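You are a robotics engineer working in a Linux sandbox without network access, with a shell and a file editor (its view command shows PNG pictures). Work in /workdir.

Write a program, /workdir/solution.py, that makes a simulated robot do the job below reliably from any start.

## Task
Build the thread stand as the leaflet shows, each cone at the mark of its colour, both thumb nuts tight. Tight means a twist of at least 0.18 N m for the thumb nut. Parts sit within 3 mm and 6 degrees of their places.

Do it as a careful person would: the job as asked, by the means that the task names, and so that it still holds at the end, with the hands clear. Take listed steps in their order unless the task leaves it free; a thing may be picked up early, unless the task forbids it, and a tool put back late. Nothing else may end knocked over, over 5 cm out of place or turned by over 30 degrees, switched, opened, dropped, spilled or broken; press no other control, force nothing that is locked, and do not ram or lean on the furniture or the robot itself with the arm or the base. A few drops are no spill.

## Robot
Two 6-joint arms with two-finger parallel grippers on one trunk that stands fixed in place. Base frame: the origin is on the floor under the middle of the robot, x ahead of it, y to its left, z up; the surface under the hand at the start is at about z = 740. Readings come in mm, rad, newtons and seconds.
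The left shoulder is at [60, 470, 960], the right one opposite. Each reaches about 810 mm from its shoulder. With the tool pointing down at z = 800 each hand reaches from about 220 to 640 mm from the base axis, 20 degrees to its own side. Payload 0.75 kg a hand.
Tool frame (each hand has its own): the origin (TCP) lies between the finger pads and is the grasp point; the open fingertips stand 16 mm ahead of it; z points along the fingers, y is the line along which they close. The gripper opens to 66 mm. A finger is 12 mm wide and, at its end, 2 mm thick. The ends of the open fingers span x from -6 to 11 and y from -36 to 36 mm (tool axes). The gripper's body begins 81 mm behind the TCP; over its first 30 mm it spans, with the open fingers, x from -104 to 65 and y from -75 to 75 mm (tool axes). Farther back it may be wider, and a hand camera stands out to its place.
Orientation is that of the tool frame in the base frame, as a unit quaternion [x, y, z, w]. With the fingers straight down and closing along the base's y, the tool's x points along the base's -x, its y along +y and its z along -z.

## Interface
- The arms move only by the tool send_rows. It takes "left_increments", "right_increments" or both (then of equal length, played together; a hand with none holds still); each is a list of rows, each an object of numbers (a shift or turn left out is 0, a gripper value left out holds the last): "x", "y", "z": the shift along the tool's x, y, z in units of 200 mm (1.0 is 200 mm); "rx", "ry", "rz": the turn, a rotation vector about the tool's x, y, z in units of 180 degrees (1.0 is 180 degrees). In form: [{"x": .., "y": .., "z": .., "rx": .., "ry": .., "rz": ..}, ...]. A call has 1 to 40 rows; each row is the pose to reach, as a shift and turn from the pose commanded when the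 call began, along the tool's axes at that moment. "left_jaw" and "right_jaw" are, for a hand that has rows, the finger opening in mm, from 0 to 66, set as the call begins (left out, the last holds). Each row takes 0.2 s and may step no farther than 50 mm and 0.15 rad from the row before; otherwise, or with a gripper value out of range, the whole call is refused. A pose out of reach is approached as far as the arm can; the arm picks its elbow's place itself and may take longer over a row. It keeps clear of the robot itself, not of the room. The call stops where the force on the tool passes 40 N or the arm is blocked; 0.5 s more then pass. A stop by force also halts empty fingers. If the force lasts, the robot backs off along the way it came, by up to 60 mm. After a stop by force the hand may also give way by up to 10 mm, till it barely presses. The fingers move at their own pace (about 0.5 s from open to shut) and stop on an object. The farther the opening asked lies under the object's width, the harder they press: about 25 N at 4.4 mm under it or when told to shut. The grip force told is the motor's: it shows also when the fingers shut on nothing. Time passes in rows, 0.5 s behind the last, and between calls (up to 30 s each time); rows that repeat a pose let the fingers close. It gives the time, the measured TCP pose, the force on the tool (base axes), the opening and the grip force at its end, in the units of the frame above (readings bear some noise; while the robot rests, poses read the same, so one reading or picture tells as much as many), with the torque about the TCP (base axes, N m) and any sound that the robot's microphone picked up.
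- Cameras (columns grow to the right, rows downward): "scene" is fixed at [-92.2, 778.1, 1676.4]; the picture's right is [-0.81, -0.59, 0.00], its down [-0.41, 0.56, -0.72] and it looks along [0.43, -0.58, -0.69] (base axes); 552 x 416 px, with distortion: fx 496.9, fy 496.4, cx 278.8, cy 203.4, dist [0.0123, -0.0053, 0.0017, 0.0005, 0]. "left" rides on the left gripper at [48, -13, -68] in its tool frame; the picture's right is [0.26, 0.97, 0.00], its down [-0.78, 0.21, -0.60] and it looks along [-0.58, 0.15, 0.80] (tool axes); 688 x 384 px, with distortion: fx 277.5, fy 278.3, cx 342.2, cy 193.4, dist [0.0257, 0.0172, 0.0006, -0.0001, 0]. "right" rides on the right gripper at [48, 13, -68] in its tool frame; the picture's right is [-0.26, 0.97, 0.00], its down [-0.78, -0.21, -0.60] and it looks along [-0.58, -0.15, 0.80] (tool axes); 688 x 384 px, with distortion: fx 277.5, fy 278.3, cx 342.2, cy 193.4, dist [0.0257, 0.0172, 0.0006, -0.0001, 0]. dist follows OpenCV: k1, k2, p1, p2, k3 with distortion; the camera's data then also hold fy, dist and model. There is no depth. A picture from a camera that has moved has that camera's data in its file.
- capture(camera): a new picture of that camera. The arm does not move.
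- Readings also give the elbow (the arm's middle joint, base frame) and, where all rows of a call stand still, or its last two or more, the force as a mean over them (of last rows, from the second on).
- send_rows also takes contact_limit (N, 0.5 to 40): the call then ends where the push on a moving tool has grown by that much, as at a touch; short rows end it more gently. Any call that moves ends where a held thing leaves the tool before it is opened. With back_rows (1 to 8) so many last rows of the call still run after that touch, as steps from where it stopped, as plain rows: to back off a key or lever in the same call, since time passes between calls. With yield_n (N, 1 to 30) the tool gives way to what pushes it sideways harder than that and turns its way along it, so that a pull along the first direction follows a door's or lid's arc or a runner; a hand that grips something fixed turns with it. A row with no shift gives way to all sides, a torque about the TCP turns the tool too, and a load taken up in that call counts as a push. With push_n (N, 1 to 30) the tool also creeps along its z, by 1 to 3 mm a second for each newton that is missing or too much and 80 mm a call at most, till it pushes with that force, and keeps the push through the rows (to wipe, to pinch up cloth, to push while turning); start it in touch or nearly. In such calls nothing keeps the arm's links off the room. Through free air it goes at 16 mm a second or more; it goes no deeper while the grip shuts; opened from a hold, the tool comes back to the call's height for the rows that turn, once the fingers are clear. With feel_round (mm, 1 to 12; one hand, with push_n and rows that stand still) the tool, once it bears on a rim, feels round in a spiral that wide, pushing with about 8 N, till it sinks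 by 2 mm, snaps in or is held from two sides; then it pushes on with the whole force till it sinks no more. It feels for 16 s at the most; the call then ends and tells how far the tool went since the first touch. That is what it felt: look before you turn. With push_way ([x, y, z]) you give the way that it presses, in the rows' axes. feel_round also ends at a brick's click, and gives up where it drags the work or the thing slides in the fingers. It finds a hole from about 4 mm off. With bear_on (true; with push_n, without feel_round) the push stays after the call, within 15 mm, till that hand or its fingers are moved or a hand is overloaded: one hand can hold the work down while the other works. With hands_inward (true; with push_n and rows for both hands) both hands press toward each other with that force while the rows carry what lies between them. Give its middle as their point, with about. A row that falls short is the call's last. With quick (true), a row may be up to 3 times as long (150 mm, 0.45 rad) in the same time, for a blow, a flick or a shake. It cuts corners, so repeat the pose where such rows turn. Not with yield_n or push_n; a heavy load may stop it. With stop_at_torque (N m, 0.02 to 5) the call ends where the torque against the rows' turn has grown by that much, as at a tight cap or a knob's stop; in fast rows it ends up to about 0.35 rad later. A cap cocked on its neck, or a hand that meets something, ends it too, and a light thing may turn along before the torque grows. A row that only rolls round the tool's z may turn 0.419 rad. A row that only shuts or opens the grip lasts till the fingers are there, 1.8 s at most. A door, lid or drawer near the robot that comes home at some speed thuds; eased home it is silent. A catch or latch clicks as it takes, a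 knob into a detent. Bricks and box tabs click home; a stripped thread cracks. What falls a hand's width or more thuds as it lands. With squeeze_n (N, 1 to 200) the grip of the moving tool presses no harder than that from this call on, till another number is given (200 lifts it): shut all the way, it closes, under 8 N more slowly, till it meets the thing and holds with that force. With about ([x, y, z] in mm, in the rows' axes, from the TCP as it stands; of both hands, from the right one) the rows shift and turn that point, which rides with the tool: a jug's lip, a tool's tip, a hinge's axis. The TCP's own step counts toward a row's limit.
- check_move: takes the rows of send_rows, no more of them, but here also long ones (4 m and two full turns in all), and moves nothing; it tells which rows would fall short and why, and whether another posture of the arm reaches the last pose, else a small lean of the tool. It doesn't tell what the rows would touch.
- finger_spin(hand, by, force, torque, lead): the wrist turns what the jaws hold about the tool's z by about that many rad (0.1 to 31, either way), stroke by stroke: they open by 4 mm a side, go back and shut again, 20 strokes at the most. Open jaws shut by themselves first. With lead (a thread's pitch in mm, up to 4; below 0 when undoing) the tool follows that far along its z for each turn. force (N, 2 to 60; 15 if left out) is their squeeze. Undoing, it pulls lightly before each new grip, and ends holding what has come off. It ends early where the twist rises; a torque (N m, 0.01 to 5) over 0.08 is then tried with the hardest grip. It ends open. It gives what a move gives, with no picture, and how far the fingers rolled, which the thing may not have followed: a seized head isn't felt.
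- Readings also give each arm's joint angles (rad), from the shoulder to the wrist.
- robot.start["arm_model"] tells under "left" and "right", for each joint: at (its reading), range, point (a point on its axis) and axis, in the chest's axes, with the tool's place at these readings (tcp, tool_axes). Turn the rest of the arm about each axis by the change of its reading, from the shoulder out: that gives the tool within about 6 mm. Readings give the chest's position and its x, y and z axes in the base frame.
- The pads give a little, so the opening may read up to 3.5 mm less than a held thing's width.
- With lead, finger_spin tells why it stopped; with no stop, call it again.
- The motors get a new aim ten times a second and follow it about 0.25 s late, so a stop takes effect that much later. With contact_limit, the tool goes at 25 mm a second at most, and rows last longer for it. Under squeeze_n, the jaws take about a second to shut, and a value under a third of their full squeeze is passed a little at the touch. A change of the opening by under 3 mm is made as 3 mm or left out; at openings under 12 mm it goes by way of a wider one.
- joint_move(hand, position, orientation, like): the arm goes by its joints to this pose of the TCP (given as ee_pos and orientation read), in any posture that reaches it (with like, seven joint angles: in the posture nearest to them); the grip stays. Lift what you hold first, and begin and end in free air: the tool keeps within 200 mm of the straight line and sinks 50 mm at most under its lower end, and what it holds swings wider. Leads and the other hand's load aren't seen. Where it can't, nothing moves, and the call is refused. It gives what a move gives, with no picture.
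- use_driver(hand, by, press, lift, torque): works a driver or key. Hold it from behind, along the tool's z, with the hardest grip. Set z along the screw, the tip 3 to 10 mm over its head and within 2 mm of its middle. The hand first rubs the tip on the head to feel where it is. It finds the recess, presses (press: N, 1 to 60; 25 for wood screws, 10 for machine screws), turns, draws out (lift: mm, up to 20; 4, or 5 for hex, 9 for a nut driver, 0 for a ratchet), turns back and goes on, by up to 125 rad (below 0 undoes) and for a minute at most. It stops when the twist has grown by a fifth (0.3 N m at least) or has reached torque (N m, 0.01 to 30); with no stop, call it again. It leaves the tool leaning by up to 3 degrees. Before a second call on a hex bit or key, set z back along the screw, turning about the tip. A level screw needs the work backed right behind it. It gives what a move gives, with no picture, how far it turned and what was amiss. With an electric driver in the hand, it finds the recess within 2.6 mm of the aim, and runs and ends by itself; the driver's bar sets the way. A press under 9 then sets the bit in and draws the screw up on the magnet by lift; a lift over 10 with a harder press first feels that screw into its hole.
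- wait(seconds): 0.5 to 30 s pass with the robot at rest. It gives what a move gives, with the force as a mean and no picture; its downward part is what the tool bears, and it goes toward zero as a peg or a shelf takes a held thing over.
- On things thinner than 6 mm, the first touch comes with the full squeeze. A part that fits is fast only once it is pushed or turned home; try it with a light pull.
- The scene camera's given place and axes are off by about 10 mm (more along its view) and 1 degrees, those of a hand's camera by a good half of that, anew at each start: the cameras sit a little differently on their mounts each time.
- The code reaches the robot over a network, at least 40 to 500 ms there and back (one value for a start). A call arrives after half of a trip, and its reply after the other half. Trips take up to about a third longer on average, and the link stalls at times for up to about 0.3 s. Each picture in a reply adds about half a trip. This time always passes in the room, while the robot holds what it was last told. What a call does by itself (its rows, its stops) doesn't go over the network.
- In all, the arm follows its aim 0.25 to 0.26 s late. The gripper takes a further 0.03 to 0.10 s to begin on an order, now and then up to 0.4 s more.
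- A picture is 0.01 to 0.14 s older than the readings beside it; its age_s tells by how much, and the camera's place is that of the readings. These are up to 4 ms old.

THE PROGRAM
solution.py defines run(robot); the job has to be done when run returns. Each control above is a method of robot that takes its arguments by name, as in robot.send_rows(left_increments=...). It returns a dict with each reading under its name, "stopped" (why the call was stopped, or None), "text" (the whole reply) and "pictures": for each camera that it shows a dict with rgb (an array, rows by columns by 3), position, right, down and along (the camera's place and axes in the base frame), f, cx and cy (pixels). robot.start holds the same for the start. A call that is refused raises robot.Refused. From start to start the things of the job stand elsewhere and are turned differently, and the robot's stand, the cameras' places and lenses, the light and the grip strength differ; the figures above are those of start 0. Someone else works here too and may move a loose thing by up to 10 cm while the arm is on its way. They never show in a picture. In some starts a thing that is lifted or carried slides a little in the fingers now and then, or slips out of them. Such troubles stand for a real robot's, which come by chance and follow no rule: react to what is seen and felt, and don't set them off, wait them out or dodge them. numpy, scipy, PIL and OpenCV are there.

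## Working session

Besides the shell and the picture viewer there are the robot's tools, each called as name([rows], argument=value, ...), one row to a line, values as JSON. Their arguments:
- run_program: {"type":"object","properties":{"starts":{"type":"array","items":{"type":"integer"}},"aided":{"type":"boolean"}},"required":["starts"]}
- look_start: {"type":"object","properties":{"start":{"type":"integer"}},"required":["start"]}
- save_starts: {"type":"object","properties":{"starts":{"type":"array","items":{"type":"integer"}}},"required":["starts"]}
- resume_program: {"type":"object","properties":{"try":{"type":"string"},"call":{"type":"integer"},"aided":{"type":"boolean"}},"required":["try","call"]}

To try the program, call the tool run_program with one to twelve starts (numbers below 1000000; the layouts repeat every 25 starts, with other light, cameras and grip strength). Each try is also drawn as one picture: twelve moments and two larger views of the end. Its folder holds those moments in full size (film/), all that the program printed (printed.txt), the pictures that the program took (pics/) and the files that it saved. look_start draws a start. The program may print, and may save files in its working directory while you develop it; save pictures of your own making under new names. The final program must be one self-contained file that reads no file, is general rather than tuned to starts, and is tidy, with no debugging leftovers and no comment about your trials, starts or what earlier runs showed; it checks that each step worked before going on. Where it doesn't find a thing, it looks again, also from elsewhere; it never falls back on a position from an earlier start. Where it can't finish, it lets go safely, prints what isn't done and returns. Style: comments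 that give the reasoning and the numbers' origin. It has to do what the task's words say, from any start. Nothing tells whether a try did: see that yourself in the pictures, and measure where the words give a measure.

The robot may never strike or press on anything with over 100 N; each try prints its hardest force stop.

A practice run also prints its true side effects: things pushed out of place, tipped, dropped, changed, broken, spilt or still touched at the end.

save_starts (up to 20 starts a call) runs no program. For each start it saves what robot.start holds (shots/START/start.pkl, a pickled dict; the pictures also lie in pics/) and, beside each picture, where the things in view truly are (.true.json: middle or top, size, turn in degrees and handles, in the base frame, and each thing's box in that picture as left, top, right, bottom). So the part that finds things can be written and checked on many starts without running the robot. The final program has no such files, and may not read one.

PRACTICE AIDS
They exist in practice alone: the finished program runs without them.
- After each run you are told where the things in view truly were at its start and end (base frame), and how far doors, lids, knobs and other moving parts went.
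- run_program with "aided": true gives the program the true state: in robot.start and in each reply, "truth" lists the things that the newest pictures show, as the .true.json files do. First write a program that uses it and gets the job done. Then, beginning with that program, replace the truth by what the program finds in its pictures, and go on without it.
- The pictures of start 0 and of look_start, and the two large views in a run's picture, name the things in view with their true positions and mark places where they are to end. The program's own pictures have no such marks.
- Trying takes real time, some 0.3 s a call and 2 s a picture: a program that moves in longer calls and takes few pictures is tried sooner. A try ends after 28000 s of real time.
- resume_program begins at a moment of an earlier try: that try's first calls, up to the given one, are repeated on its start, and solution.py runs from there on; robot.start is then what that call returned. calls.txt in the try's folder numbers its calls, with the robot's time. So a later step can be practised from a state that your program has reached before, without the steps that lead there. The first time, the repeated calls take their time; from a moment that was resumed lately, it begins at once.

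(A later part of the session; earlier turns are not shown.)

```bash
cd /workdir; cat src/j_job.py
```

```text
# ----------------------------------------------------------------------------
# The job: the leaflet's steps, and what to do when one of them fails.
# ----------------------------------------------------------------------------

SEAT = 16.3         # the height on the foot at which dishes and posts come to rest
STUD = POST_TOP - POST_SHOULDER
NUT_SHORT = 6.6     # a nut slides onto the stud's plain tip; this much is left to screw
MOST_SETBACKS, MOST_ACTIONS = 10, 160       # setbacks in a row; the job takes about 50 actions


class Span(Place):
    """The bar's place.  The posts have some play, so it is reckoned from where their tops are."""

    def __init__(self, foot, posts):
        super().__init__("the guide bar", BAR, foot, None, STUD)
        self.posts = posts

    def points(self, height):
        return np.array([apply((place.part or place).pose, height * UP) for place in self.posts])

    @staticmethod
    def level(left, right):
        return standing(*(left + right) / 2, np.arctan2(right[0] - left[0], left[1] - right[1]))

    @property
    def pose(self):
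        return self.level(*self.points(POST_SHOULDER))

    def gates(self, arm):
        """The studs need not be quite as far apart as the holes.  So the bar dips toward the arm, by
        nearly two taps' depth over its length: that end goes on first and can then draw its post along."""
        near = int(arm.side == "right")
        dip = turn(0, -0.95 * TAP / SOCKETS[near])

        def gate(end):
            hole = np.array([0, SOCKETS[end], 0])

            def entry(offset):
                tips = self.points(POST_TOP)
                tips[end, :2] += offset
                return pose(tips[end], self.level(*tips)[:3, :3] @ dip) @ pose(-hole)

            return hole, entry

        return [gate(near), gate(1 - near)]


class Job(Handler):
    def __init__(self, robot):
        super().__init__(robot)

        def on_foot(kind, sides, ys, seat, top, catch):
            return [Place(f"the {side} {kind.name}", kind, self.foot, pose((0, y, seat)), top - seat, catch)
                    for side, y in zip(sides, ys)]

        three, two = ("left", "middle", "right"), ("left", "right")
        dishes = on_foot(DISH, three, SPINDLES, SEAT, SPINDLE_TOP, 1.0)
        holders = on_foot(HOLDER, three, SPINDLES, SEAT + HUB_TOP, SPINDLE_TOP, 1.0)
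        posts = on_foot(POST, two, SOCKETS, SEAT, SOCKET_TOP, 1.8)
        self.cones = on_foot(CONE, three, SPINDLES, SEAT + 3, SPINDLE_TOP, 4.0)
        self.span = Span(self.foot, posts)
        self.nuts = [Place(f"the {side} {NUT.name}", NUT, self.bar, pose((0, y, BAR_TOP)), STUD - BAR_TOP, 1.0, NUT_SHORT)
                     for side, y in zip(two, SOCKETS)]
        # Within a step of the leaflet the tall parts go on from the right, away from the arm that brings them.
        self.steps = [dishes, holders, *([place] for place in posts[::-1] + self.cones[::-1]), [self.span], self.nuts]
        self.places = sum(self.steps, [])
        self.surveyed = self.nuts_out = False
        self.goals = []         # where the part in the hand is to go, once for each try

    def open_places(self):
        step = next((step for step in self.steps if not all(place.done for place in step)), [])
        return [place for place in step if not place.done]

    def loose(self, kind):
        return [part for part in self.known() if part.kind is kind and part.place not in self.places]

    def before(self, goal):
        """Poses for the loose parts that will be on the stand by the time of this place."""
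        earlier = [place for place in self.places[:self.places.index(goal)] if not place.part and place.kind is not goal.kind]
        return {part: place.pose for kind in HOLDS
                for part, place in zip(self.loose(kind), (place for place in earlier if place.kind is kind))}

    def cone_for(self, place):
        """Pairs the loose cones with the free marks so that the colours, as logarithms, differ least."""
        free, cones = [spot for spot in range(3) if not self.cones[spot].part], self.loose(CONE)
        for part, spot, points in ([(self.foot, spot, MARKS[spot] - (1, 0, 0)) for spot in free]
                                   + [(cone, 0, [(0, 0, 180), (40, 0, 60), (-40, 0, 60)]) for cone in cones]):
            if part.colour(spot) is None:
                self.inspect(apply(part.pose, points), self.random.uniform(150, 200), self.random.uniform(45, 60))
        colours = [self.foot.colour(spot) for spot in free] + [cone.colour() for cone in cones]
        if len(cones) < len(free) or any(colour is None for colour in colours):
            raise Trouble("the colours of cones and marks are not all seen")
        unlike = cdist(*np.split(np.log(np.array(colours) + 15), 2), "sqeuclidean")
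        order = min(itertools.permutations(range(len(free))), key=lambda order: np.trace(unlike[:, order]))
        return cones[order[free.index(self.cones.index(place))]]

    def direct(self, parts, places):
        """The best move of one of these parts to one of these places, with that place."""
        poses, rise = np.array([place.pose for place in places]), max((place.rise for place in places), default=0)
        options = [(move, place) for part in parts for move, place in zip(self.moves(part, poses, rise), places) if move]
        return max(options, key=lambda option: option[0].score, default=None)

    def toward(self, part, place, meanwhile=()):
        return self.relays(part, place.pose[None], place.rise, meanwhile)

    def aside(self, move):
        return move and (move, Place("a free spot", move.part.kind, None, move.goal))

    def bring_out_nut(self):
        """The nuts lie behind the foot, where the finished stand will bar the way.  Gives a
        move to a spot from which a hand can take one to its stud later, if needed."""
        later, nuts = self.before(self.nuts[0]), self.loose(NUT)
        for place in self.nuts:
            with self.supposing(later):
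                ready = self.direct(nuts, [place])
            if ready and ready[0].score > 9:
                nuts.remove(ready[0].part)
                continue
            move = best_of(move for nut in nuts for move in self.toward(nut, place, later))
            if move and move.score > (ready[0].score + 3 if ready else 0):
                return self.aside(move)
            if ready:
                nuts.remove(ready[0].part)
        with self.supposing(later):     # what is left can change hands later, if some hand can get at it
            nuts = [nut for nut in nuts if not self.direct([nut], self.nuts)]
        return self.aside(best_of(move for nut in nuts for place in self.nuts for move in self.toward(nut, place, later)))

    def clear_way(self, parts, places):
        """A move that takes a cone, or a small part, out of the way of these parts to these places."""
        options = []
        for other in self.loose(CONE) + self.loose(NUT) + self.loose(HOLDER):
            with self.without(other):
                if other in parts or not self.direct(parts, places):
                    continue
            goal = next(place for place in self.places if place.kind is other.kind and not place.part)
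            for move in self.toward(other, goal, self.before(goal)):
                with self.supposing({other: move.goal}):
                    then = self.direct(parts, places)
                if then:
                    move.score = min(move.score, then[0].score) + 0.2 * (move.score + then[0].score)
                    options.append(move)
        return self.aside(best_of(options))

    def shunt(self, parts, places):
        """A move of a part from its spindle to an open one that these parts
        cannot reach, if one of them can then take its place."""
        for old in self.places:
            if old.kind is places[0].kind and old.kind in (DISH, HOLDER) and old.part:
                with self.without(old.part):
                    then = self.direct(parts, [old])
                found = then and self.direct([old.part], places)
                if found:
                    found[0].score = min(found[0].score, then[0].score) - 3     # it takes one more fit
                    yield found

    def shelves(self, part, arms, sway=0.0):
        """The places where a part can wait upright."""
        if part.kind is BAR:
            return [Place("its rests", BAR, None, raised(self.rests.pose, REST_TOP))]
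        if part.kind is POST:
            slots = [Place("the rack", POST, self.rack, pose((x, 0, RACK_FLOOR)), RACK_LIFT - 16, 1.8) for x in RACK_SLOTS]
            return [slot for slot in slots if self.distance(apply(slot.pose, [100 * UP]), 30, [part])[0] > 10]
        return [Place("a free spot", part.kind, None, T) for T in self.spots(part, [arms], 120, 0, sway)]

    def righting(self, part, places):
        """A move that stands a fallen part up.  The hand can turn it by little more than a right angle,
        and not toward every side, so it may first have to be laid down another way round."""
        sway = 9 / max(2 * part.kind.radius, part.kind.high[2])     # let go, it tips home by 9 mm at most
        goals = [place for place in places if place.kind is POST is part.kind] + self.shelves(part, self.arms, sway)
        found = self.direct([part], goals)
        if found and found[0].score > 3 or not goals:
            return found
        poses = np.array([goal.pose for goal in goals[:16]])
        other = best_of(self.relays(part, poses, LIFT, (), part.kind.lies[1] * DEG, sway))
        if not found and (not other or other.score < 0):
            found = self.clear_way([part], goals[:16])
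        return self.aside(other) if other and (not found or other.score > found[0].score + 3) else found

    def next_move(self, places):
        kind = places[0].kind
        for part in self.known():
            found = part.fallen and part.kind in FALLEN_HOLDS and self.righting(part, places)
            if found:
                return found
        parts = [self.cone_for(places[0])] if kind is CONE else self.loose(kind)
        if kind is POST and not self.nuts_out:
            found = self.bring_out_nut()
            if found:
                return found
            self.nuts_out = True
        found = self.direct(parts, places)
        if found and found[0].score > 4:
            return found
        relays = [move for part in parts for place in places if kind not in (POST, BAR) for move in self.toward(part, place)]
        detours = [self.aside(best_of(relays)), *self.shunt(parts, places)]
        if not found and not any(detours):
            return self.clear_way(parts, places)
        # A tight grip is worth a detour if that is much better.
        return max(filter(None, [found, *detours]), key=lambda option: option[0].score + 4 * (option is found))

    def refuge(self, arm):
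        """Where to set down a load that cannot go on its place, so that it can be gripped anew."""
        part = arm.load
        beds = [Place("a free spot", part.kind, None, T) for tilt in part.kind.lies[:2][-1:]
                for T in self.spots(part, [[arm]], 200, tilt * DEG)]
        for places in (self.shelves(part, [arm]), beds):
            poses = np.array([place.pose for place in places]).reshape(-1, 4, 4)
            scores = self.rate(arm, part.kind, poses, inverse(part.local)[None], LIFT)[0][:, 0]
            scores -= np.linalg.norm((poses - part.pose)[:, :3, 3], axis=1) / 60
            if scores.max(initial=-np.inf) > -np.inf:
                return places[scores.argmax()]
        raise Trouble(f"there is no room for the {part.kind.name}")

    def seated(self, place):
        """Whether pictures show the part on its place, well within the 3 mm and 6 degrees allowed."""
        part, middle = place.part, place.kind.high[2] / 2 * UP
        for slant in (60, 45, 70):
            shot = self.inspect(apply(part.pose, part.kind.outline[::5] * (1.3, 1, 1) + 3 * UP),
                                150 + 1.2 * part.kind.high.max(), slant)
            if shot and part in shot.fits:
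                off = inverse(place.pose) @ part.pose
                return np.linalg.norm(apply(off, middle) - middle) < 2.4 and tilt_of(off) < 4.5 * DEG
        self.lose(part)
        raise Trouble(f"{place.name} is not seen on its place")

    def finish(self, place):
        """Checks a part that has been put on.  One that sits badly is taken up and put on again,
        twice at most: if it then still looks the same, the fault is likelier in the measuring."""
        if place.kind is NUT:
            self.tighten(place.part)
        if self.seated(place) or place.faults == 2:
            place.done, self.setbacks = True, 0
            return
        place.faults += 1
        again = place.kind is not NUT and self.direct([place.part], [place])
        if again:
            self.fetch(*again)

    def fetch(self, move, place):
        if place is self.span:      # the hand will not see both studs while it holds the bar
            for tip in place.points(POST_TOP):
                self.inspect([tip + 3 * UP], 190, 50, [move.arm])
        self.goals = [place, place]
        self.pick(move)

    def advance(self):
        """Takes the next action, going by the state of things alone."""
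        loaded, places = [arm for arm in self.arms if arm.load], self.open_places()
        if not self.surveyed:
            self.survey()
            self.surveyed = True
        if self.lost() and (not loaded or self.foot.lost):
            self.seek()
            for part in self.known():
                self.claim(part)
        if loaded:
            self.put(loaded[0], self.goals.pop() if self.goals and not self.foot.lost else self.refuge(loaded[0]))
        elif self.foot.lost or self.lost() and self.setbacks < 3:     # later it may come to light as others go
            raise Trouble(f"the {self.lost()[0].kind.name} is not found")
        elif any(place.part for place in places):
            self.finish(next(place for place in places if place.part))
        else:
            found = self.next_move(places)
            if not found:
                raise Trouble(f"no way is found to bring {places[0].name}")
            self.fetch(*found)

    def claim(self, part):
        """Whether a loose part is on an open place, or over its pin, and is then taken to sit there."""
        for place in self.open_places():
            off = (part.pose - place.pose)[:3, 3]
            if (place.kind is part.kind and not (place.part or part.place or part.fallen)
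                    and np.linalg.norm(off[:2]) < 4 and -5 < off[2] < place.rise + 25):
                self.seat(part, place)
                return True
        return False

    def withdraw(self, arm):
        """After a setback: takes stock of the fingers, and leaves the way the hand came in."""
        if arm.dropped():
            part, arm.load = arm.load, None
            if not self.claim(part):
                self.lose(part)
        if not arm.load and arm.gap < arm.opening - 3:
            arm.set_jaw(arm.opening)
        if arm.way_out is not None:
            goal, arm.way_out = pose(arm.way_out, arm.pose[:3, :3]), None
            arm.glide(goal, 5, free=False)
            self.look(arm)

    def attempt(self, action, *arguments):
        """Runs an action, and gets the hands clear if it fails."""
        try:
            action(*arguments)
        except (Trouble, self.left.robot.Refused) as trouble:
            print(f"Setback: {trouble}")
            self.setbacks += 1
            for arm in self.arms:
                with contextlib.suppress(Trouble, arm.robot.Refused):
                    self.withdraw(arm)

    def build(self):
        for _ in range(MOST_ACTIONS):
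            if self.open_places() and self.setbacks < MOST_SETBACKS:
                self.attempt(self.advance)
        for arm in self.arms * 3:
            if arm.load:
                self.attempt(lambda: self.put(arm, self.refuge(arm)))
            self.attempt(self.park, arm)
        left = [place.name for place in self.places if not place.done]
        print("Not done: " + ", ".join(left) if left else "The thread stand is built and both thumb nuts are tight.")
        for place in self.places:
            if place.done and place.faults == 2:
                print(f"It is not certain that {place.name} sits right.")


def run(robot):
    Job(robot).build()
```

```bash
cd /workdir; cat src/e_arm.py src/d_belief.py
```

```text
# ----------------------------------------------------------------------------
# One arm: where its tool truly is, and how to get it to a pose.
# ----------------------------------------------------------------------------

class Trouble(Exception):
    """A step did not work; the job may try it again."""


# The true tool follows the readings to 0.3 mm once the shoulder's place, the
# joints' zeros and the camera's mount are known.  Their spreads follow the task's
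# figures: some millimetres and 2 to 6 degrees, and a good half of 10 mm and 1 degree.
SHOULDER_SPREAD = spread(6, 3, 0.4)
ZERO_SPREAD = np.diag([0.015, 0.010, 0.012, 0.035, 0.035, 0.030]) ** 2
MOUNT_SPREAD = spread(3.5, 6.5, 0.6, 0.8)
READING_NOISE = spread(0.2, 0.2, 0.06, 0.06)

# A joint rests off its command by its sag, give or take its friction (rad).  Both grow with
# the lever at which the arm's weight acts on it (mm); the figures are fitted to free moves.
SAG = np.array([0, 6.8, 3.5, 15, 15, 0]) * 1e-5
FRICTION = np.array([3, 10, 6, 4, 4, 4]) * 1e-3
LOAD_FRICTION = np.array([0, 2.8, 0, 0, 0, 0]) * 1e-5

FULL_GAP = 66.0
TAP = 9.0       # the arm gives by about 2 N a mm, so a tap that meets a rim presses with under 20 N


class Arm(Frame):
    """The tool's frame.  Its six errors in the filter are the joints' zeros."""

    def __init__(self, robot, side, belief):
        self.robot, self.side = robot, side
        self.shoulder = pose(np.add(robot.start["chest position"], robot.start["arm_model"][side]["point"][1]))
        super().__init__(belief, Frame(belief, None, self.shoulder, SHOULDER_SPREAD), None, ZERO_SPREAD)
        self.zeros = np.zeros(6)
        self.read(robot.start)
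        picture = robot.start["pictures"][side]
        axes = Rotation.from_matrix(np.array([picture[axis] for axis in ("right", "down", "along")]).T)
        mount = inverse(self.shoulder @ forward(self.q)) @ pose(picture["position"], axes.as_matrix())
        self.camera = Frame(belief, self, mount, MOUNT_SPREAD)
        self.aim, self.aim_known = self.q, False    # the commanded joint angles
        self.extra_lag = np.zeros((2, 6))           # what this arm's own moves add to those figures
        self.pressed = False                        # whether the last move may have ended against something
        self.load, self.held_gap = None, 0.0        # the part in the fingers, and their gap on it
        self.opening, self.way_out = FULL_GAP, None     # after a setback: how far to open, where to take the TCP

    def correct(self, step):
        self.zeros = self.zeros + step

    def locate(self, q=None):
        q = (self.q if q is None else q) + self.zeros
        shoulder, J = self.parent.locate()
        J = adjoint(inverse(forward(q))) @ J
        J[:, self.block] += jacobian(q)
        return shoulder @ forward(q), J

    @property
    def pose(self):
        return self.tool(self.q)

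    def tool(self, q):
        """The true tool poses at these joint readings."""
        return self.parent.pose @ forward(q + self.zeros)

    def joints(self, T):
        """The joint readings at which the tool truly is at these poses."""
        return joints_for(inverse(self.parent.pose) @ T) - self.zeros

    def spheres(self, q, gap, loaded=False):
        """Centres (..., n, 3) and radii of the spheres that fill the arm, and its load too."""
        elbow, wrist, tool = link_poses(q + self.zeros)
        hand = hand_spheres(gap)
        if loaded and self.load:
            hand = np.vstack([hand, np.insert(apply(self.load.local, self.load.kind.outline), 3, 2.0, 1)])
        links = np.moveaxis(polyline([elbow / 2, elbow, (elbow + wrist) / 2, wrist], 4), 0, -2)
        centres = np.concatenate([apply(tool, hand[:, :3]), links], -2)
        return apply(self.parent.pose, centres), np.r_[hand[:, 3], polyline([[45], [55], [35], [35]], 4)[:, 0]]

    def read(self, reply):
        reading = {key[len(self.side) + 1:]: value for key, value in reply.items() if key.startswith(self.side)}
        T = pose(reading["ee_pos"], Rotation.from_quat(reading["orientation"]).as_matrix())
        self.q = joints_for(inverse(self.shoulder) @ T)
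        self.gap, self.grip_force = reading["finger_gap"], reading["gripper_force"]
        self.force, self.torque = np.array(reading["wrist_force"]), np.array(reading["wrist_torque"])

    def lags(self, q):
        """How far the joints rest off their commands at q: after turning forward, and back."""
        elbow, wrist, tool = link_poses(q + 1e-4 * np.eye(7, 6, -1))
        height = 0.35 * elbow[:, 2] + 0.45 * wrist[:, 2] + 0.2 * tool[:, 2, 3]      # of the centre of mass
        lever = (height[0] - height[1:]) / 1e-4
        return np.sort(SAG * lever + np.outer((-1, 1), FRICTION + LOAD_FRICTION * np.abs(lever)) + self.extra_lag, 0)

    def find_aim(self):
        """Rows count from the commanded pose, which a reading does not tell.  At the
        start and after a stop, a joint move to about the present pose fixes it."""
        if not self.aim_known:
            self.aim = np.clip(self.q - self.lags(self.q).mean(0), JOINT_LOW, JOINT_HIGH)
            T = self.shoulder @ forward(self.aim)
            self.read(self.robot.joint_move(hand=self.side, position=T[:3, 3].tolist(),
                                            orientation=Rotation.from_matrix(T[:3, :3]).as_quat().tolist()))
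            self.aim_known = True

    def send(self, aims, **options):
        """Commands these joint angles row by row."""
        rows = []
        for before, after in zip([self.aim, *aims], aims):     # a row may take 50 mm and 0.15 rad
            step = untwist(inverse(forward(before)) @ forward(after))
            count = int(max(np.linalg.norm(step[:3]) / 46, np.linalg.norm(step[3:]) / 0.14)) + 1
            rows += list(np.linspace(before, after, count + 1)[1:])
        while rows:
            back = inverse(forward(self.aim))
            steps = np.array([untwist(back @ forward(q)) for q in rows[:40]])
            count = max(1, np.logical_and.accumulate(np.linalg.norm(steps[:, 3:], axis=1) < 2.8).sum())
            steps = steps[:count] / np.repeat([200, np.pi], 3)
            options[self.side + "_increments"] = [dict(zip(("x", "y", "z", "rx", "ry", "rz"), step))
                                                  for step in steps.tolist()]
            reply = self.robot.send_rows(**options)
            self.read(reply)
            self.aim, rows = rows[count - 1], rows[count:]
            if reply["stopped"]:
                self.aim_known = False
                raise Trouble(f"the {self.side} arm was stopped: {reply['stopped']}")

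    def dropped(self):
        """Shut fingers close further when their load is gone."""
        return self.load is not None and self.gap < self.held_gap - 4

    def follow(self, path, free=True, hold=0):
        """Moves the joints along a path, one row a point.  Each joint's command leads
        it by its friction.  A move that may touch something teaches nothing of that."""
        self.find_aim()
        last, run, aims = self.q, np.zeros(6), []
        low, high = self.lags(last)
        lag = np.clip(last - self.aim, low, high)
        strain, beyond = lag - (low + high) / 2, (last - self.aim - lag) * (not self.pressed)
        for q in path:
            low, high = self.lags(q)
            strain = np.clip(strain - 12 * (q - last), (low - high) / 2, (high - low) / 2)     # it turns round at once
            beyond = beyond * np.exp(-np.abs(q - last) / 0.03)
            run = np.clip(run + q - last, -0.025, 0.025)
            aims.append(np.clip(q - (low + high) / 2 - strain - beyond, JOINT_LOW - 0.05, JOINT_HIGH))
            last = q
        self.loosen(np.eye(6) * 3e-7 * np.abs(last - self.q).max())     # what the calibration leaves out
        self.pressed = not free
        self.send(aims + aims[-1:] * hold)
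        if self.dropped():
            raise Trouble(f"the {self.load.kind.name} slipped out of the fingers")
        if free:
            surprise = np.clip(self.q - self.aim - self.lags(self.q), -0.012, 0.012)
            self.extra_lag += 0.3 * surprise * np.array([run > 0.02, run < -0.02])

    def line(self, goal, step):
        """Joint angles along the straight way to a pose, step mm apart at most."""
        start = self.pose
        way = untwist(inverse(start) @ goal)
        count = int(max(np.linalg.norm(way[:3]), 200 * np.linalg.norm(way[3:])) / step) + 1
        path = self.joints(np.array([start @ twist(way * k / count) for k in range(1, count + 1)]))
        if not in_range(path, -0.03).all() or np.abs(np.diff([self.q, *path], axis=0)).max() > 1:
            raise Trouble(f"the {self.side} arm cannot go straight to {goal[:3, 3].round()}")
        return path

    def glide(self, goal, step=8.0, **options):
        self.follow(self.line(goal, step), **options)

    def miss(self, goal, point):
        """How far a point of the tool is from its place at the goal, in the room's axes."""
        return apply(self.pose, point) - apply(goal, point)

    def settle(self, goal, point, within):
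        """Goes to a pose, and again if friction has kept a point of the tool too far from it."""
        for _ in range(4):
            self.glide(goal, 4, hold=1)
            if np.linalg.norm(self.miss(goal, point)) < within:
                break

    def tap(self, goal, point, within):
        """Brings a point of the tool down through its place at the goal, from TAP mm above to TAP mm
        below if nothing stops it.  Gives how far beside that place it passed.  Elbow and wrist move
        in jerks of 1 to 3 mm, so they are trimmed by trial first; then only the shoulder turns."""
        q = self.joints(goal)
        levers = (apply(self.tool(q + 1e-4 * np.eye(6)), [point])[:, 0] - apply(self.tool(q), point)) / 1e-4
        down = np.eye(6)[1] / -levers[1, 2]         # the joints' turn that lowers the point by 1 mm,
        sink = down @ levers                        # and the way that it goes then
        self.glide(self.tool(q - TAP * down), 4, hold=1)
        for tries in itertools.count():
            miss = self.miss(goal, point)
            beside = (miss + miss[2] * sink)[:2]
            if np.linalg.norm(beside) < within * (1 + tries / 8) and miss[2] > 2 or tries == 8:
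                break
            joints, step = [0, 1, 2 if tries % 2 else 4], np.zeros(6)
            step[joints] = np.linalg.solve(levers[joints].T, -miss - TAP * sink)
            step[1] *= abs(step[1] / down[1]) > 4   # the height of hovering hardly matters
            self.follow([self.q + step], hold=1)
        self.follow(self.q + np.outer(np.linspace(0, miss[2] + TAP, 8)[1:], down), free=False)
        return beside

    def set_jaw(self, gap):
        """Opens the fingers, or shuts them (0), and waits for them."""
        self.find_aim()
        self.opening = gap or self.opening
        self.send([self.aim] * 2, **{self.side + "_jaw": float(gap)})
# ----------------------------------------------------------------------------
# What is known of all poses: one extended Kalman filter.
# ----------------------------------------------------------------------------

def spread(shift=0.0, lift=0.0, tilt=0.0, yaw=0.0):
    """The covariance of a twist: deviations in mm along and across z, and in degrees."""
    return np.diag([shift, shift, lift, tilt * DEG, tilt * DEG, yaw * DEG]) ** 2


class Belief:
    """The joint covariance of the errors of all frames.  The arms' calibration is
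    part of it, so every picture of a known part also improves that."""

    def __init__(self):
        self.frames = []
        self.covariance = np.zeros((0, 0))

    def enrol(self, frame):
        self.frames.append(frame)
        self.covariance = np.pad(self.covariance, (0, 6))
        return slice(len(self.covariance) - 6, len(self.covariance))

    def update(self, H, information, pull, noise):
        """Takes in normal equations for the twist H @ errors + noise."""
        reach = self.covariance @ H.T
        gain = reach @ np.linalg.inv(np.eye(6) + information @ (H @ reach + noise))
        step = gain @ pull
        self.covariance -= gain @ information @ reach.T
        self.covariance = (self.covariance + self.covariance.T) / 2
        for frame in self.frames:
            frame.correct(step[frame.block])


class Frame:
    """A pose relative to a parent frame (None: the room), with its error in the filter."""

    def __init__(self, belief, parent, local, covariance):
        self.belief, self.block = belief, belief.enrol(self)
        self.put(parent, local, covariance)

    def put(self, parent, local, covariance):
        """Sets the frame anew and forgets what was known of it."""
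        self.parent, self.local, self.prior = parent, local, covariance
        self.belief.covariance[self.block] = self.belief.covariance[:, self.block] = 0
        self.loosen(covariance)

    def loosen(self, covariance):
        self.belief.covariance[self.block, self.block] += covariance

    def correct(self, step):
        self.local = self.local @ twist(step)

    def rename(self, T):
        """Makes the pose T of this frame the frame itself, keeping what is known of it."""
        carry, covariance = adjoint(inverse(T)), self.belief.covariance
        covariance[self.block] = carry @ covariance[self.block]
        covariance[:, self.block] = covariance[:, self.block] @ carry.T
        self.local = self.local @ T

    def locate(self, parent=None):
        """The pose in the room, and its twist for each error of the filter."""
        if parent is None:
            parent = self.parent.locate() if self.parent else (np.eye(4), np.zeros((6, len(self.belief.covariance))))
        J = adjoint(inverse(self.local)) @ parent[1]
        J[:, self.block] += np.eye(6)
        return parent[0] @ self.local, J

    @property
    def pose(self):
        return self.parent.pose @ self.local if self.parent else self.local

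    def rides_on(self, other):
        return self is other or self.parent is not None and self.parent.rides_on(other)
```

```bash
cd /workdir; cat src/c_vision.py src/g_trace.py
```

```text
# ----------------------------------------------------------------------------
# Fitting a shape's edges to one picture.
# ----------------------------------------------------------------------------

class Samples:
    """Edge samples in a picture: pixel, unit normal into the face seen, look,
    weight, depth, and the pixel's change for a twist of the part (n x 2 x 6)."""

    def __init__(self, uv, normal, look, group, depth, motion):
        self.uv, self.normal, self.look, self.depth, self.motion = uv, normal, look, depth, motion
        self.across = np.einsum("nij,ni->nj", motion, normal)
        self.group = np.unique(group, return_inverse=True)[1]
        # Samples closer than about 2 px share their noise, and all samples of one
        # edge share its bias (blur, shadow, rounded corners: 0.25 px and 0.2 mm).
        self.count = np.bincount(self.group)[self.group]
        length = np.array([np.ptp(uv[self.group == g], axis=0).max() for g in range(self.group.max() + 1)])
        self.free = np.minimum(self.count, 1 + length[self.group] / 2)
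        self.share = np.sqrt(self.free) / self.count    # an edge counts with the root of its length
        self.share[(look == 0).all(1)] *= 0.6           # an edge of either sign is met by chance more often


def sample(image, uv, border):
    """An image's channels at these pixels, interpolated."""
    flat = np.clip(uv, -9, 1e4).reshape(-1, 2).astype(np.float32)
    rows = -(-len(flat) // 1024)        # remap takes at most 32767 a side
    out = cv2.remap(image, np.resize(flat, (rows, 1024, 2)), None, cv2.INTER_LINEAR, borderMode=border)
    return out.reshape(rows * 1024, -1)[:len(flat)].reshape(uv.shape[:-1] + (-1,))


class View:
    """One picture with its lens."""

    def __init__(self, picture):
        self.rgb = cv2.GaussianBlur(picture["rgb"].astype(np.float32), (0, 0), 0.7)
        self.height, self.width = self.rgb.shape[:2]
        self.focal = np.array([picture["f"], picture.get("fy", picture["f"])])
        self.centre = np.array([picture["cx"], picture["cy"]])
        self.dist = np.asarray(picture.get("dist", np.zeros(5)), float)
        self.clear = np.ones((self.height, self.width), np.uint8)   # 0 where the own fingers are
        # Contrast is judged against the picture's own brightness.
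        self.gain = 170.0 / max(np.percentile(self.rgb[::4, ::4].mean(2), 85), 40.0)

    def pixels(self, points):
        """Camera-frame points to pixels, with OpenCV's distortion model."""
        xy = points[..., :2] / np.maximum(points[..., 2:], 1e-3)
        x, y = xy[..., 0], xy[..., 1]
        r = np.minimum(x * x + y * y, 4.0)
        k1, k2, p1, p2, k3 = self.dist
        radial = 1 + r * (k1 + r * (k2 + r * k3))
        return self.centre + self.focal * np.stack([x * radial + 2 * p1 * x * y + p2 * (r + 2 * x * x),
                                                    y * radial + p1 * (r + 2 * y * y) + 2 * p2 * x * y], -1)

    def shows(self, uv, border=3):
        u, v = np.round(np.clip(uv, -1, 1e4)).astype(int).T
        inside = (u >= border) & (u < self.width - border) & (v >= border) & (v < self.height - border)
        return (inside & (self.clear[np.where(inside, v, 0), np.where(inside, u, 0)] > 0)).T

    def colours(self, uv):
        return sample(self.rgb, uv, cv2.BORDER_REPLICATE)

    def rays(self):
        """Camera-frame directions (n x 3) through the picture, one for 4 x 4 pixels."""
        uv = np.dstack(np.meshgrid(np.arange(1.5, self.width, 4), np.arange(1.5, self.height, 4))).reshape(-1, 2)
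        rays = np.insert((uv - self.centre) / self.focal, 2, 1.0, 1)
        for _ in range(5):
            rays[:, :2] -= 0.7 * (self.pixels(rays) - uv) / self.focal
        return rays

    def without(self, rays):
        """A mask that leaves out the fingers and these of the rays, with a margin for blur."""
        hidden = cv2.resize(rays.reshape(self.height // 4, -1).astype(np.uint8), (self.width, self.height))
        return (self.clear * (1 - cv2.dilate(hidden, np.ones((7, 7), np.uint8))))[..., None]

    def samples(self, shape, T, hidden=None):
        """The edges of a shape at pose T (camera frame) that this picture can show."""
        eye = inverse(T)[:3, 3]
        points, tangent, into, look, group = shape.edges(eye)
        seen = apply(T, points)
        keep = np.flatnonzero(~np.isnan(look[:, 0]) & (seen[:, 2] > 15) & self.shows(self.pixels(seen)))
        keep = keep[~shape.hides(eye, points[keep], -0.4)]
        if hidden is not None and len(keep):
            keep = keep[~hidden(seen[keep])]
        if len(keep) < 6:
            return None
        points, seen, uv = points[keep], seen[keep], self.pixels(seen[keep])
        shift = np.stack([self.pixels(seen + 0.01 * axis) - uv for axis in T[:3, :3].T], -1) / 0.01
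        along = unit(np.einsum("nij,nj->ni", shift, tangent[keep]))
        normal = np.c_[-along[:, 1], along[:, 0]]
        normal *= np.where(np.einsum("nij,nj,ni->n", shift, into[keep], normal) < 0, -1, 1)[:, None]
        motion = np.concatenate([shift, np.cross(points[:, None], shift)], -1)
        return Samples(uv, normal, look[keep], group[keep], seen[:, 2], motion)

    def strength(self, step, look):
        """0 to 1: how well a colour step per pixel agrees with an edge's look.
        The cameras' grain alone gives steps of up to about 1.5."""
        step = step * self.gain
        size = np.where((look == 0).all(-1), np.sqrt((step * step).mean(-1)), (step * look).sum(-1))
        return np.maximum(size - 1.5, 0) / (np.abs(size) + 5), size

    def profiles(self, s, reach, pitch):
        """Edge strength along each sample's normal, from -reach to reach pixels."""
        t = np.arange(-np.ceil(reach / pitch) - 1, np.ceil(reach / pitch) + 2) * pitch
        line = s.uv[:, None] + t[:, None] * s.normal[:, None]
        side = (s.normal[:, ::-1] * (-1, 1))[:, None]
        colour = sum(self.colours(line + k * side) for k in (-1, 0, 1)) / 3
        strength, size = self.strength((colour[:, 2:] - colour[:, :-2]) / (2 * pitch), s.look[:, None])
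        return t[1:-1], strength * self.shows(line[:, 1:-1], 1), size

    def slide(self, s, root, prior):
        """The best twist among those that mainly shift the part in the picture."""
        to_shift = s.motion.mean(0) @ root
        reach = np.minimum(3.5 * np.linalg.norm(to_shift, axis=1), 120)
        pitch = max(1.5, np.sqrt(reach.prod()) / 30)
        grid = np.stack(np.meshgrid(*(np.arange(-(r // pitch), r // pitch + 1) * pitch for r in reach)), -1)
        z = grid.reshape(-1, 2) @ np.linalg.pinv(to_shift, 1e-3).T
        z = z[(z * z).sum(1) < 3.6 ** 2]
        few = np.unique(np.linspace(0, len(s.uv) - 1, 70).astype(int))
        uv = s.uv[few] + np.einsum("nij,hj->hni", s.motion[few] @ root, z)
        width = max(1.5, pitch)
        step = (self.colours(uv + width * s.normal[few]) - self.colours(uv - width * s.normal[few])) / 4
        strength = np.where(self.shows(uv), self.strength(step, s.look[few])[0], 0.2)
        return z[np.argmax(strength @ s.share[few] * len(s.uv) / len(few) - prior * (z * z).sum(1))]

    def shake(self, s, root, start, spread, prior):
        """Cross-entropy search over all six freedoms, on ever sharper edge profiles."""
        across = s.across @ root
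        reach = np.clip(3 * np.sqrt(np.einsum("ni,ij,nj->n", across, spread, across)).max(), 4, 45)
        t, strength, _ = self.profiles(s, reach, 1.0)
        strength = strength.astype(np.float32)
        random, mean = np.random.default_rng(0), np.zeros(6)
        for _ in range(8):
            size = np.sqrt(np.einsum("ni,ij,nj->n", across, spread, across).mean())
            if size < 0.5:
                break
            wide = 2 * int(size / 3) + 1
            soft = cv2.blur(cv2.dilate(strength, np.ones((1, wide), np.uint8)), (wide, 1))
            z = mean + random.standard_normal((700, 6)) @ matrix_root(spread).T
            index = np.clip(np.round(z @ across.T - t[0]), 0, len(t) - 1).astype(int)
            score = soft[np.arange(len(across)), index] @ s.share - prior * ((start + z) ** 2).sum(1)
            best = z[np.argsort(-score)[:25]]
            mean, spread = best.mean(0), 1.3 * np.cov(best.T) + 0.03 * spread
        return start + mean

    def nearest_edges(self, s, reach):
        """For each sample the offset to the likeliest edge near it, and its strength."""
        t, strength, size = self.profiles(s, reach + 1, 0.5)
        peak = (size[:, 1:-1] >= size[:, :-2]) & (size[:, 1:-1] > size[:, 2:])
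        score = np.where(peak, strength[:, 1:-1] * np.exp(-2 * (t[1:-1] / reach) ** 2), 0)
        rows, k = np.arange(len(score)), score.argmax(1) + 1
        before, at, after = size[rows, k - 1], size[rows, k], size[rows, k + 1]
        offset = t[k] + np.clip(0.25 * (before - after) / np.minimum(before - 2 * at + after, -1e-6), -0.5, 0.5)
        return offset, strength[rows, k] * (score.max(1) > 0)

    def fit(self, shape, T, covariance, hidden=None):
        """Fits a shape that is expected at T, with this covariance of its twist."""
        root, prior = matrix_root(covariance), 0.15
        s = self.samples(shape, T, hidden)
        if s is None:
            return None
        z, spread = np.zeros(6), np.eye(6)
        to_shift = s.motion.mean(0) @ root
        rest = np.eye(6) - np.linalg.pinv(to_shift, 1e-3) @ to_shift
        wobble, unslid = (np.sqrt(((s.across @ root @ m) ** 2).sum(1).mean()) for m in (spread, rest))
        if wobble > 2 and wobble > 2.5 * unslid:
            z = self.slide(s, root, prior)
            spread = rest + (np.eye(6) - rest) * (max(1.0, unslid) / wobble) ** 2
            s = self.samples(shape, T @ twist(root @ z), hidden)
        if s is not None and wobble > 0.8:
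            z = self.shake(s, root, z, spread, prior)
        for reach in (3.0, 2.2, 2.0):
            s = self.samples(shape, T @ twist(root @ z), hidden)
            if s is None:
                return None
            offset, strength = self.nearest_edges(s, reach)
            noise = 0.2 * s.count / s.free + s.count * (0.25 ** 2 + (0.2 * self.focal[0] / s.depth) ** 2)
            across, step = s.across @ root, np.zeros(6)
            for _ in range(4):
                miss = offset - across @ step
                weight = np.minimum(2 * strength, 1) / (1 + (2.5 * miss / reach) ** 2) ** 2 / noise
                step = np.linalg.solve(across.T @ (weight[:, None] * across) + np.eye(6),
                                       across.T @ (weight * offset) - z)
            z = z + step
        found = np.minimum(3 * strength, 1) * np.exp(-(miss / 1.3) ** 2)
        return Fit(T @ twist(root @ z), s, weight, offset - across @ step, found)


class Fit:
    """pose: in the camera frame.  information, pull: the normal equations of a twist
    from it.  support: the share of the edges found.  amount: how much edge was in view."""

    def __init__(self, T, samples, weight, miss, found):
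        self.pose, self.samples, self.found = T, samples, found
        self.information = samples.across.T @ (weight[:, None] * samples.across)
        self.pull = samples.across.T @ (weight * miss)
        self.amount = samples.share.sum()
        self.support = found @ samples.share / self.amount

    def pull_from(self, T):
        return self.pull + self.information @ untwist(inverse(T) @ self.pose)

    def evidence(self, T, covariance):
        """The log likelihood of the edges found, were the part at T with this covariance."""
        pull, widening = self.pull_from(T), np.eye(6) + self.information @ covariance
        return (pull @ covariance @ np.linalg.solve(widening, pull) - np.linalg.slogdet(widening)[1]) / 2


def matrix_root(covariance):
    values, vectors = np.linalg.eigh(covariance)
    return vectors * np.sqrt(np.maximum(values, 1e-14))
# ----------------------------------------------------------------------------
# Finding a part that has fallen, however it lies.
# ----------------------------------------------------------------------------

LIKELY, CERTAIN = 0.25, 0.55        # how well its trace is filled; how many of its edges are found


def filled(tally, points):
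    """1 where all shots show something strange, 0 where none can tell, and below 0 once a third show wood."""
    strange, views = tally.at(points)
    return (3 * strange - 2 * views) / np.maximum(views, 2)


class Tracer(World):
    """What is neither wood nor a known part leaves a trace in the shots.  A lost part is first
    laid into the space that all traces share, then fitted to the edges of each shot in turn."""

    def __init__(self, robot):
        super().__init__(robot)
        self.random = np.random.default_rng(0)

    def trace_in(self, shot, kind):
        """Like Shot.likeness.  On bare wood all that is strange counts.  Against the grey mat and the white
        parts only a deep colour does, or white against the mat; before the bench only a vivid colour."""
        camera = inverse(self.leaflet.pose) @ shot.camera
        eye, rays = camera[:3, 3], shot.view.rays() @ camera[:3, :3].T
        ground = eye + rays * (eye[2] - 1) / np.maximum(-rays[:, 2:], 0.01)
        before = ground[:, 0] < BENCH_FRONT + 6
        foreign, known = before | SURROUNDINGS.hides(eye, ground, 0), self.known()
        own = (shot.likeness("white", known) if kind.patch[0] == "white" else
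               shot.likeness("deep", [part for part in known if part.kind.patch[0] != "white"]))
        trace = np.maximum(shot.likeness("strange", known) * shot.view.without(foreign | (ground[:, 1] < MAT_EDGE)),
                           own[..., :1] * shot.view.without(foreign))
        return np.maximum(trace, shot.likeness("vivid", known)[..., :1] * shot.view.without(~before) * (kind is CONE))

    def lay_in(self, tally, kind, x, y):
        """The poses near x, y that fill the trace best, with their scores.  Each way
        in which the part may lie is improved on its own, by random nudges."""
        yaws = np.arange(ROUND) * 2 * np.pi / ROUND
        T = np.vstack([kind.lying(x, y, yaws if tilt % 180 else yaws[:ROUND // len(kind.turns)], tilt * DEG)
                       for tilt in kind.lies])
        sizes = np.r_[(kind.high - kind.middle) + 12, 0.5, 0.5, 0.5]
        for generation in range(24):
            shape = (len(T), 30)
            nudges = (sizes * self.random.standard_normal((*shape, 6)) * (self.random.random((*shape, 6)) < 0.4)
                      * 0.03 ** self.random.random((*shape, 1)))
            nudges[:, 0] = 0
            pivots = self.random.choice(kind.body, shape)
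            turns = Rotation.from_rotvec(nudges[..., 3:].reshape(-1, 3)).as_matrix().reshape(*shape, 3, 3)
            trials = T[:, None] @ pose(pivots + nudges[..., :3], turns) @ pose(-pivots)
            heights = kind.lowest(trials) - TABLE_Z     # it most likely touches the bench
            aloft = np.maximum(heights, -20 * (kind is CONE)) * (np.arange(shape[1]) % 2 == 0)
            trials = raised(trials, aloft - heights)
            scores = filled(tally, apply(trials, kind.body)).mean(-1) - np.abs(aloft) / 300
            order = np.argsort(-scores.max(1))[:max(12, len(T) - 3 * (generation > 3))]
            T, scores = trials[order, scores[order].argmax(1)], scores[order].max(1)
        distinct = []
        for score, candidate in zip(scores, T):
            if score > max(LIKELY, scores[0] - 0.25) and all(kind.apart(candidate, other) > 12 for _, other in distinct):
                distinct.append((score, candidate))
        return distinct

    def bear_out(self, kind, T):
        """Fits a kind near T to the shots, the nearest first.  Gives the share of its edges
        that they all find for one pose (0 unless three show it from different sides), and that pose."""
        trial, noise, others = Frame(Belief(), None, T, kind.askew(4)), kind.askew(0.6), self.known()
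        rays = {shot: apply(T, kind.middle) - shot.camera[:3, 3] for shot in self.trail}
        shots = sorted(rays, key=lambda shot: np.linalg.norm(rays[shot]))
        for shot in shots:
            seen = inverse(shot.camera) @ trial.local
            fit = shot.measure(kind, seen, trial.belief.covariance + noise, others)
            if fit and fit.support > SEEN:
                trial.belief.update(np.eye(6), fit.information, fit.pull_from(seen), noise)
        fits = {shot: shot.measure(kind, inverse(shot.camera) @ trial.local, noise, others) for shot in shots}
        sides = unit(np.array([rays[shot] for shot in shots if fits[shot] and fits[shot].support > SEEN]).reshape(-1, 3))
        if len(sides) < 3 or cdist(sides, sides).max() < 0.5:
            return 0, T
        supports, amounts = zip(*((fit.support, fit.amount) for fit in fits.values() if fit))
        return np.average(supports, weights=amounts), trial.local

    def trace(self):
        """Searches the last shots for the lost parts.  Gives the points of what needs more looks, the likeliest first."""
        hints = []
        for part in self.lost() if self.trail else []:
            kind = part.kind
            if not kind.lies:
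                continue
            tally = Tally({shot: self.trace_in(shot, kind) for shot in self.trail})
            rating = np.max([cv2.GaussianBlur(filled(tally, bench_plane(level)).clip(0, 1), (0, 0), min(kind.high[:2]) / 2.5 / CELL)
                             for level in (6, 18, 32)], 0)
            cells = itertools.islice(peaks(rating, self.leaflet.pose, LIKELY, 1.5 * kind.high.max()), 3)
            laid = sorted((pair for cell in cells for pair in self.lay_in(tally, kind, BENCH_X[cell], BENCH_Y[cell])),
                          key=lambda pair: -pair[0])
            support, T = max((self.bear_out(kind, T) for _, T in laid[:10 * (len(self.trail) > 2)]),
                             key=lambda pair: pair[0], default=(0, None))
            if support > CERTAIN:
                self.recover(part, T)
            else:
                hints += [(score, apply(T, kind.body)) for score, T in laid]
        return [points for _, points in sorted(hints, key=lambda hint: -hint[0])]

    def recover(self, part, T):
        """Takes a lost part to be near T: level on the bench if it looks so, else askew."""
        kind, (x, y, _) = part.kind, apply(T, part.kind.middle)
        if kind.round:      # so that one of its turns has the fingers' closing line level
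            T = standing(*T[:3, 3], np.arctan2(T[1, 2], T[0, 2])) @ pose(R=turn(1, tilt_of(T)))
        level = kind.lying(x, y, yaw_of(T), 0.0)
        if kind.apart(T, level) < 3.5:
            part.stand(level, kind.level(3))
        else:
            part.rest(None, T, kind.askew(2), kind.askew(3), LIFT)
        if kind is POST and tilt_of(T) < 25 * DEG:      # it may stand in the rack or a socket
            part.lift = RACK_LIFT
        for shot in self.trail:
            self.match(shot, part)
```

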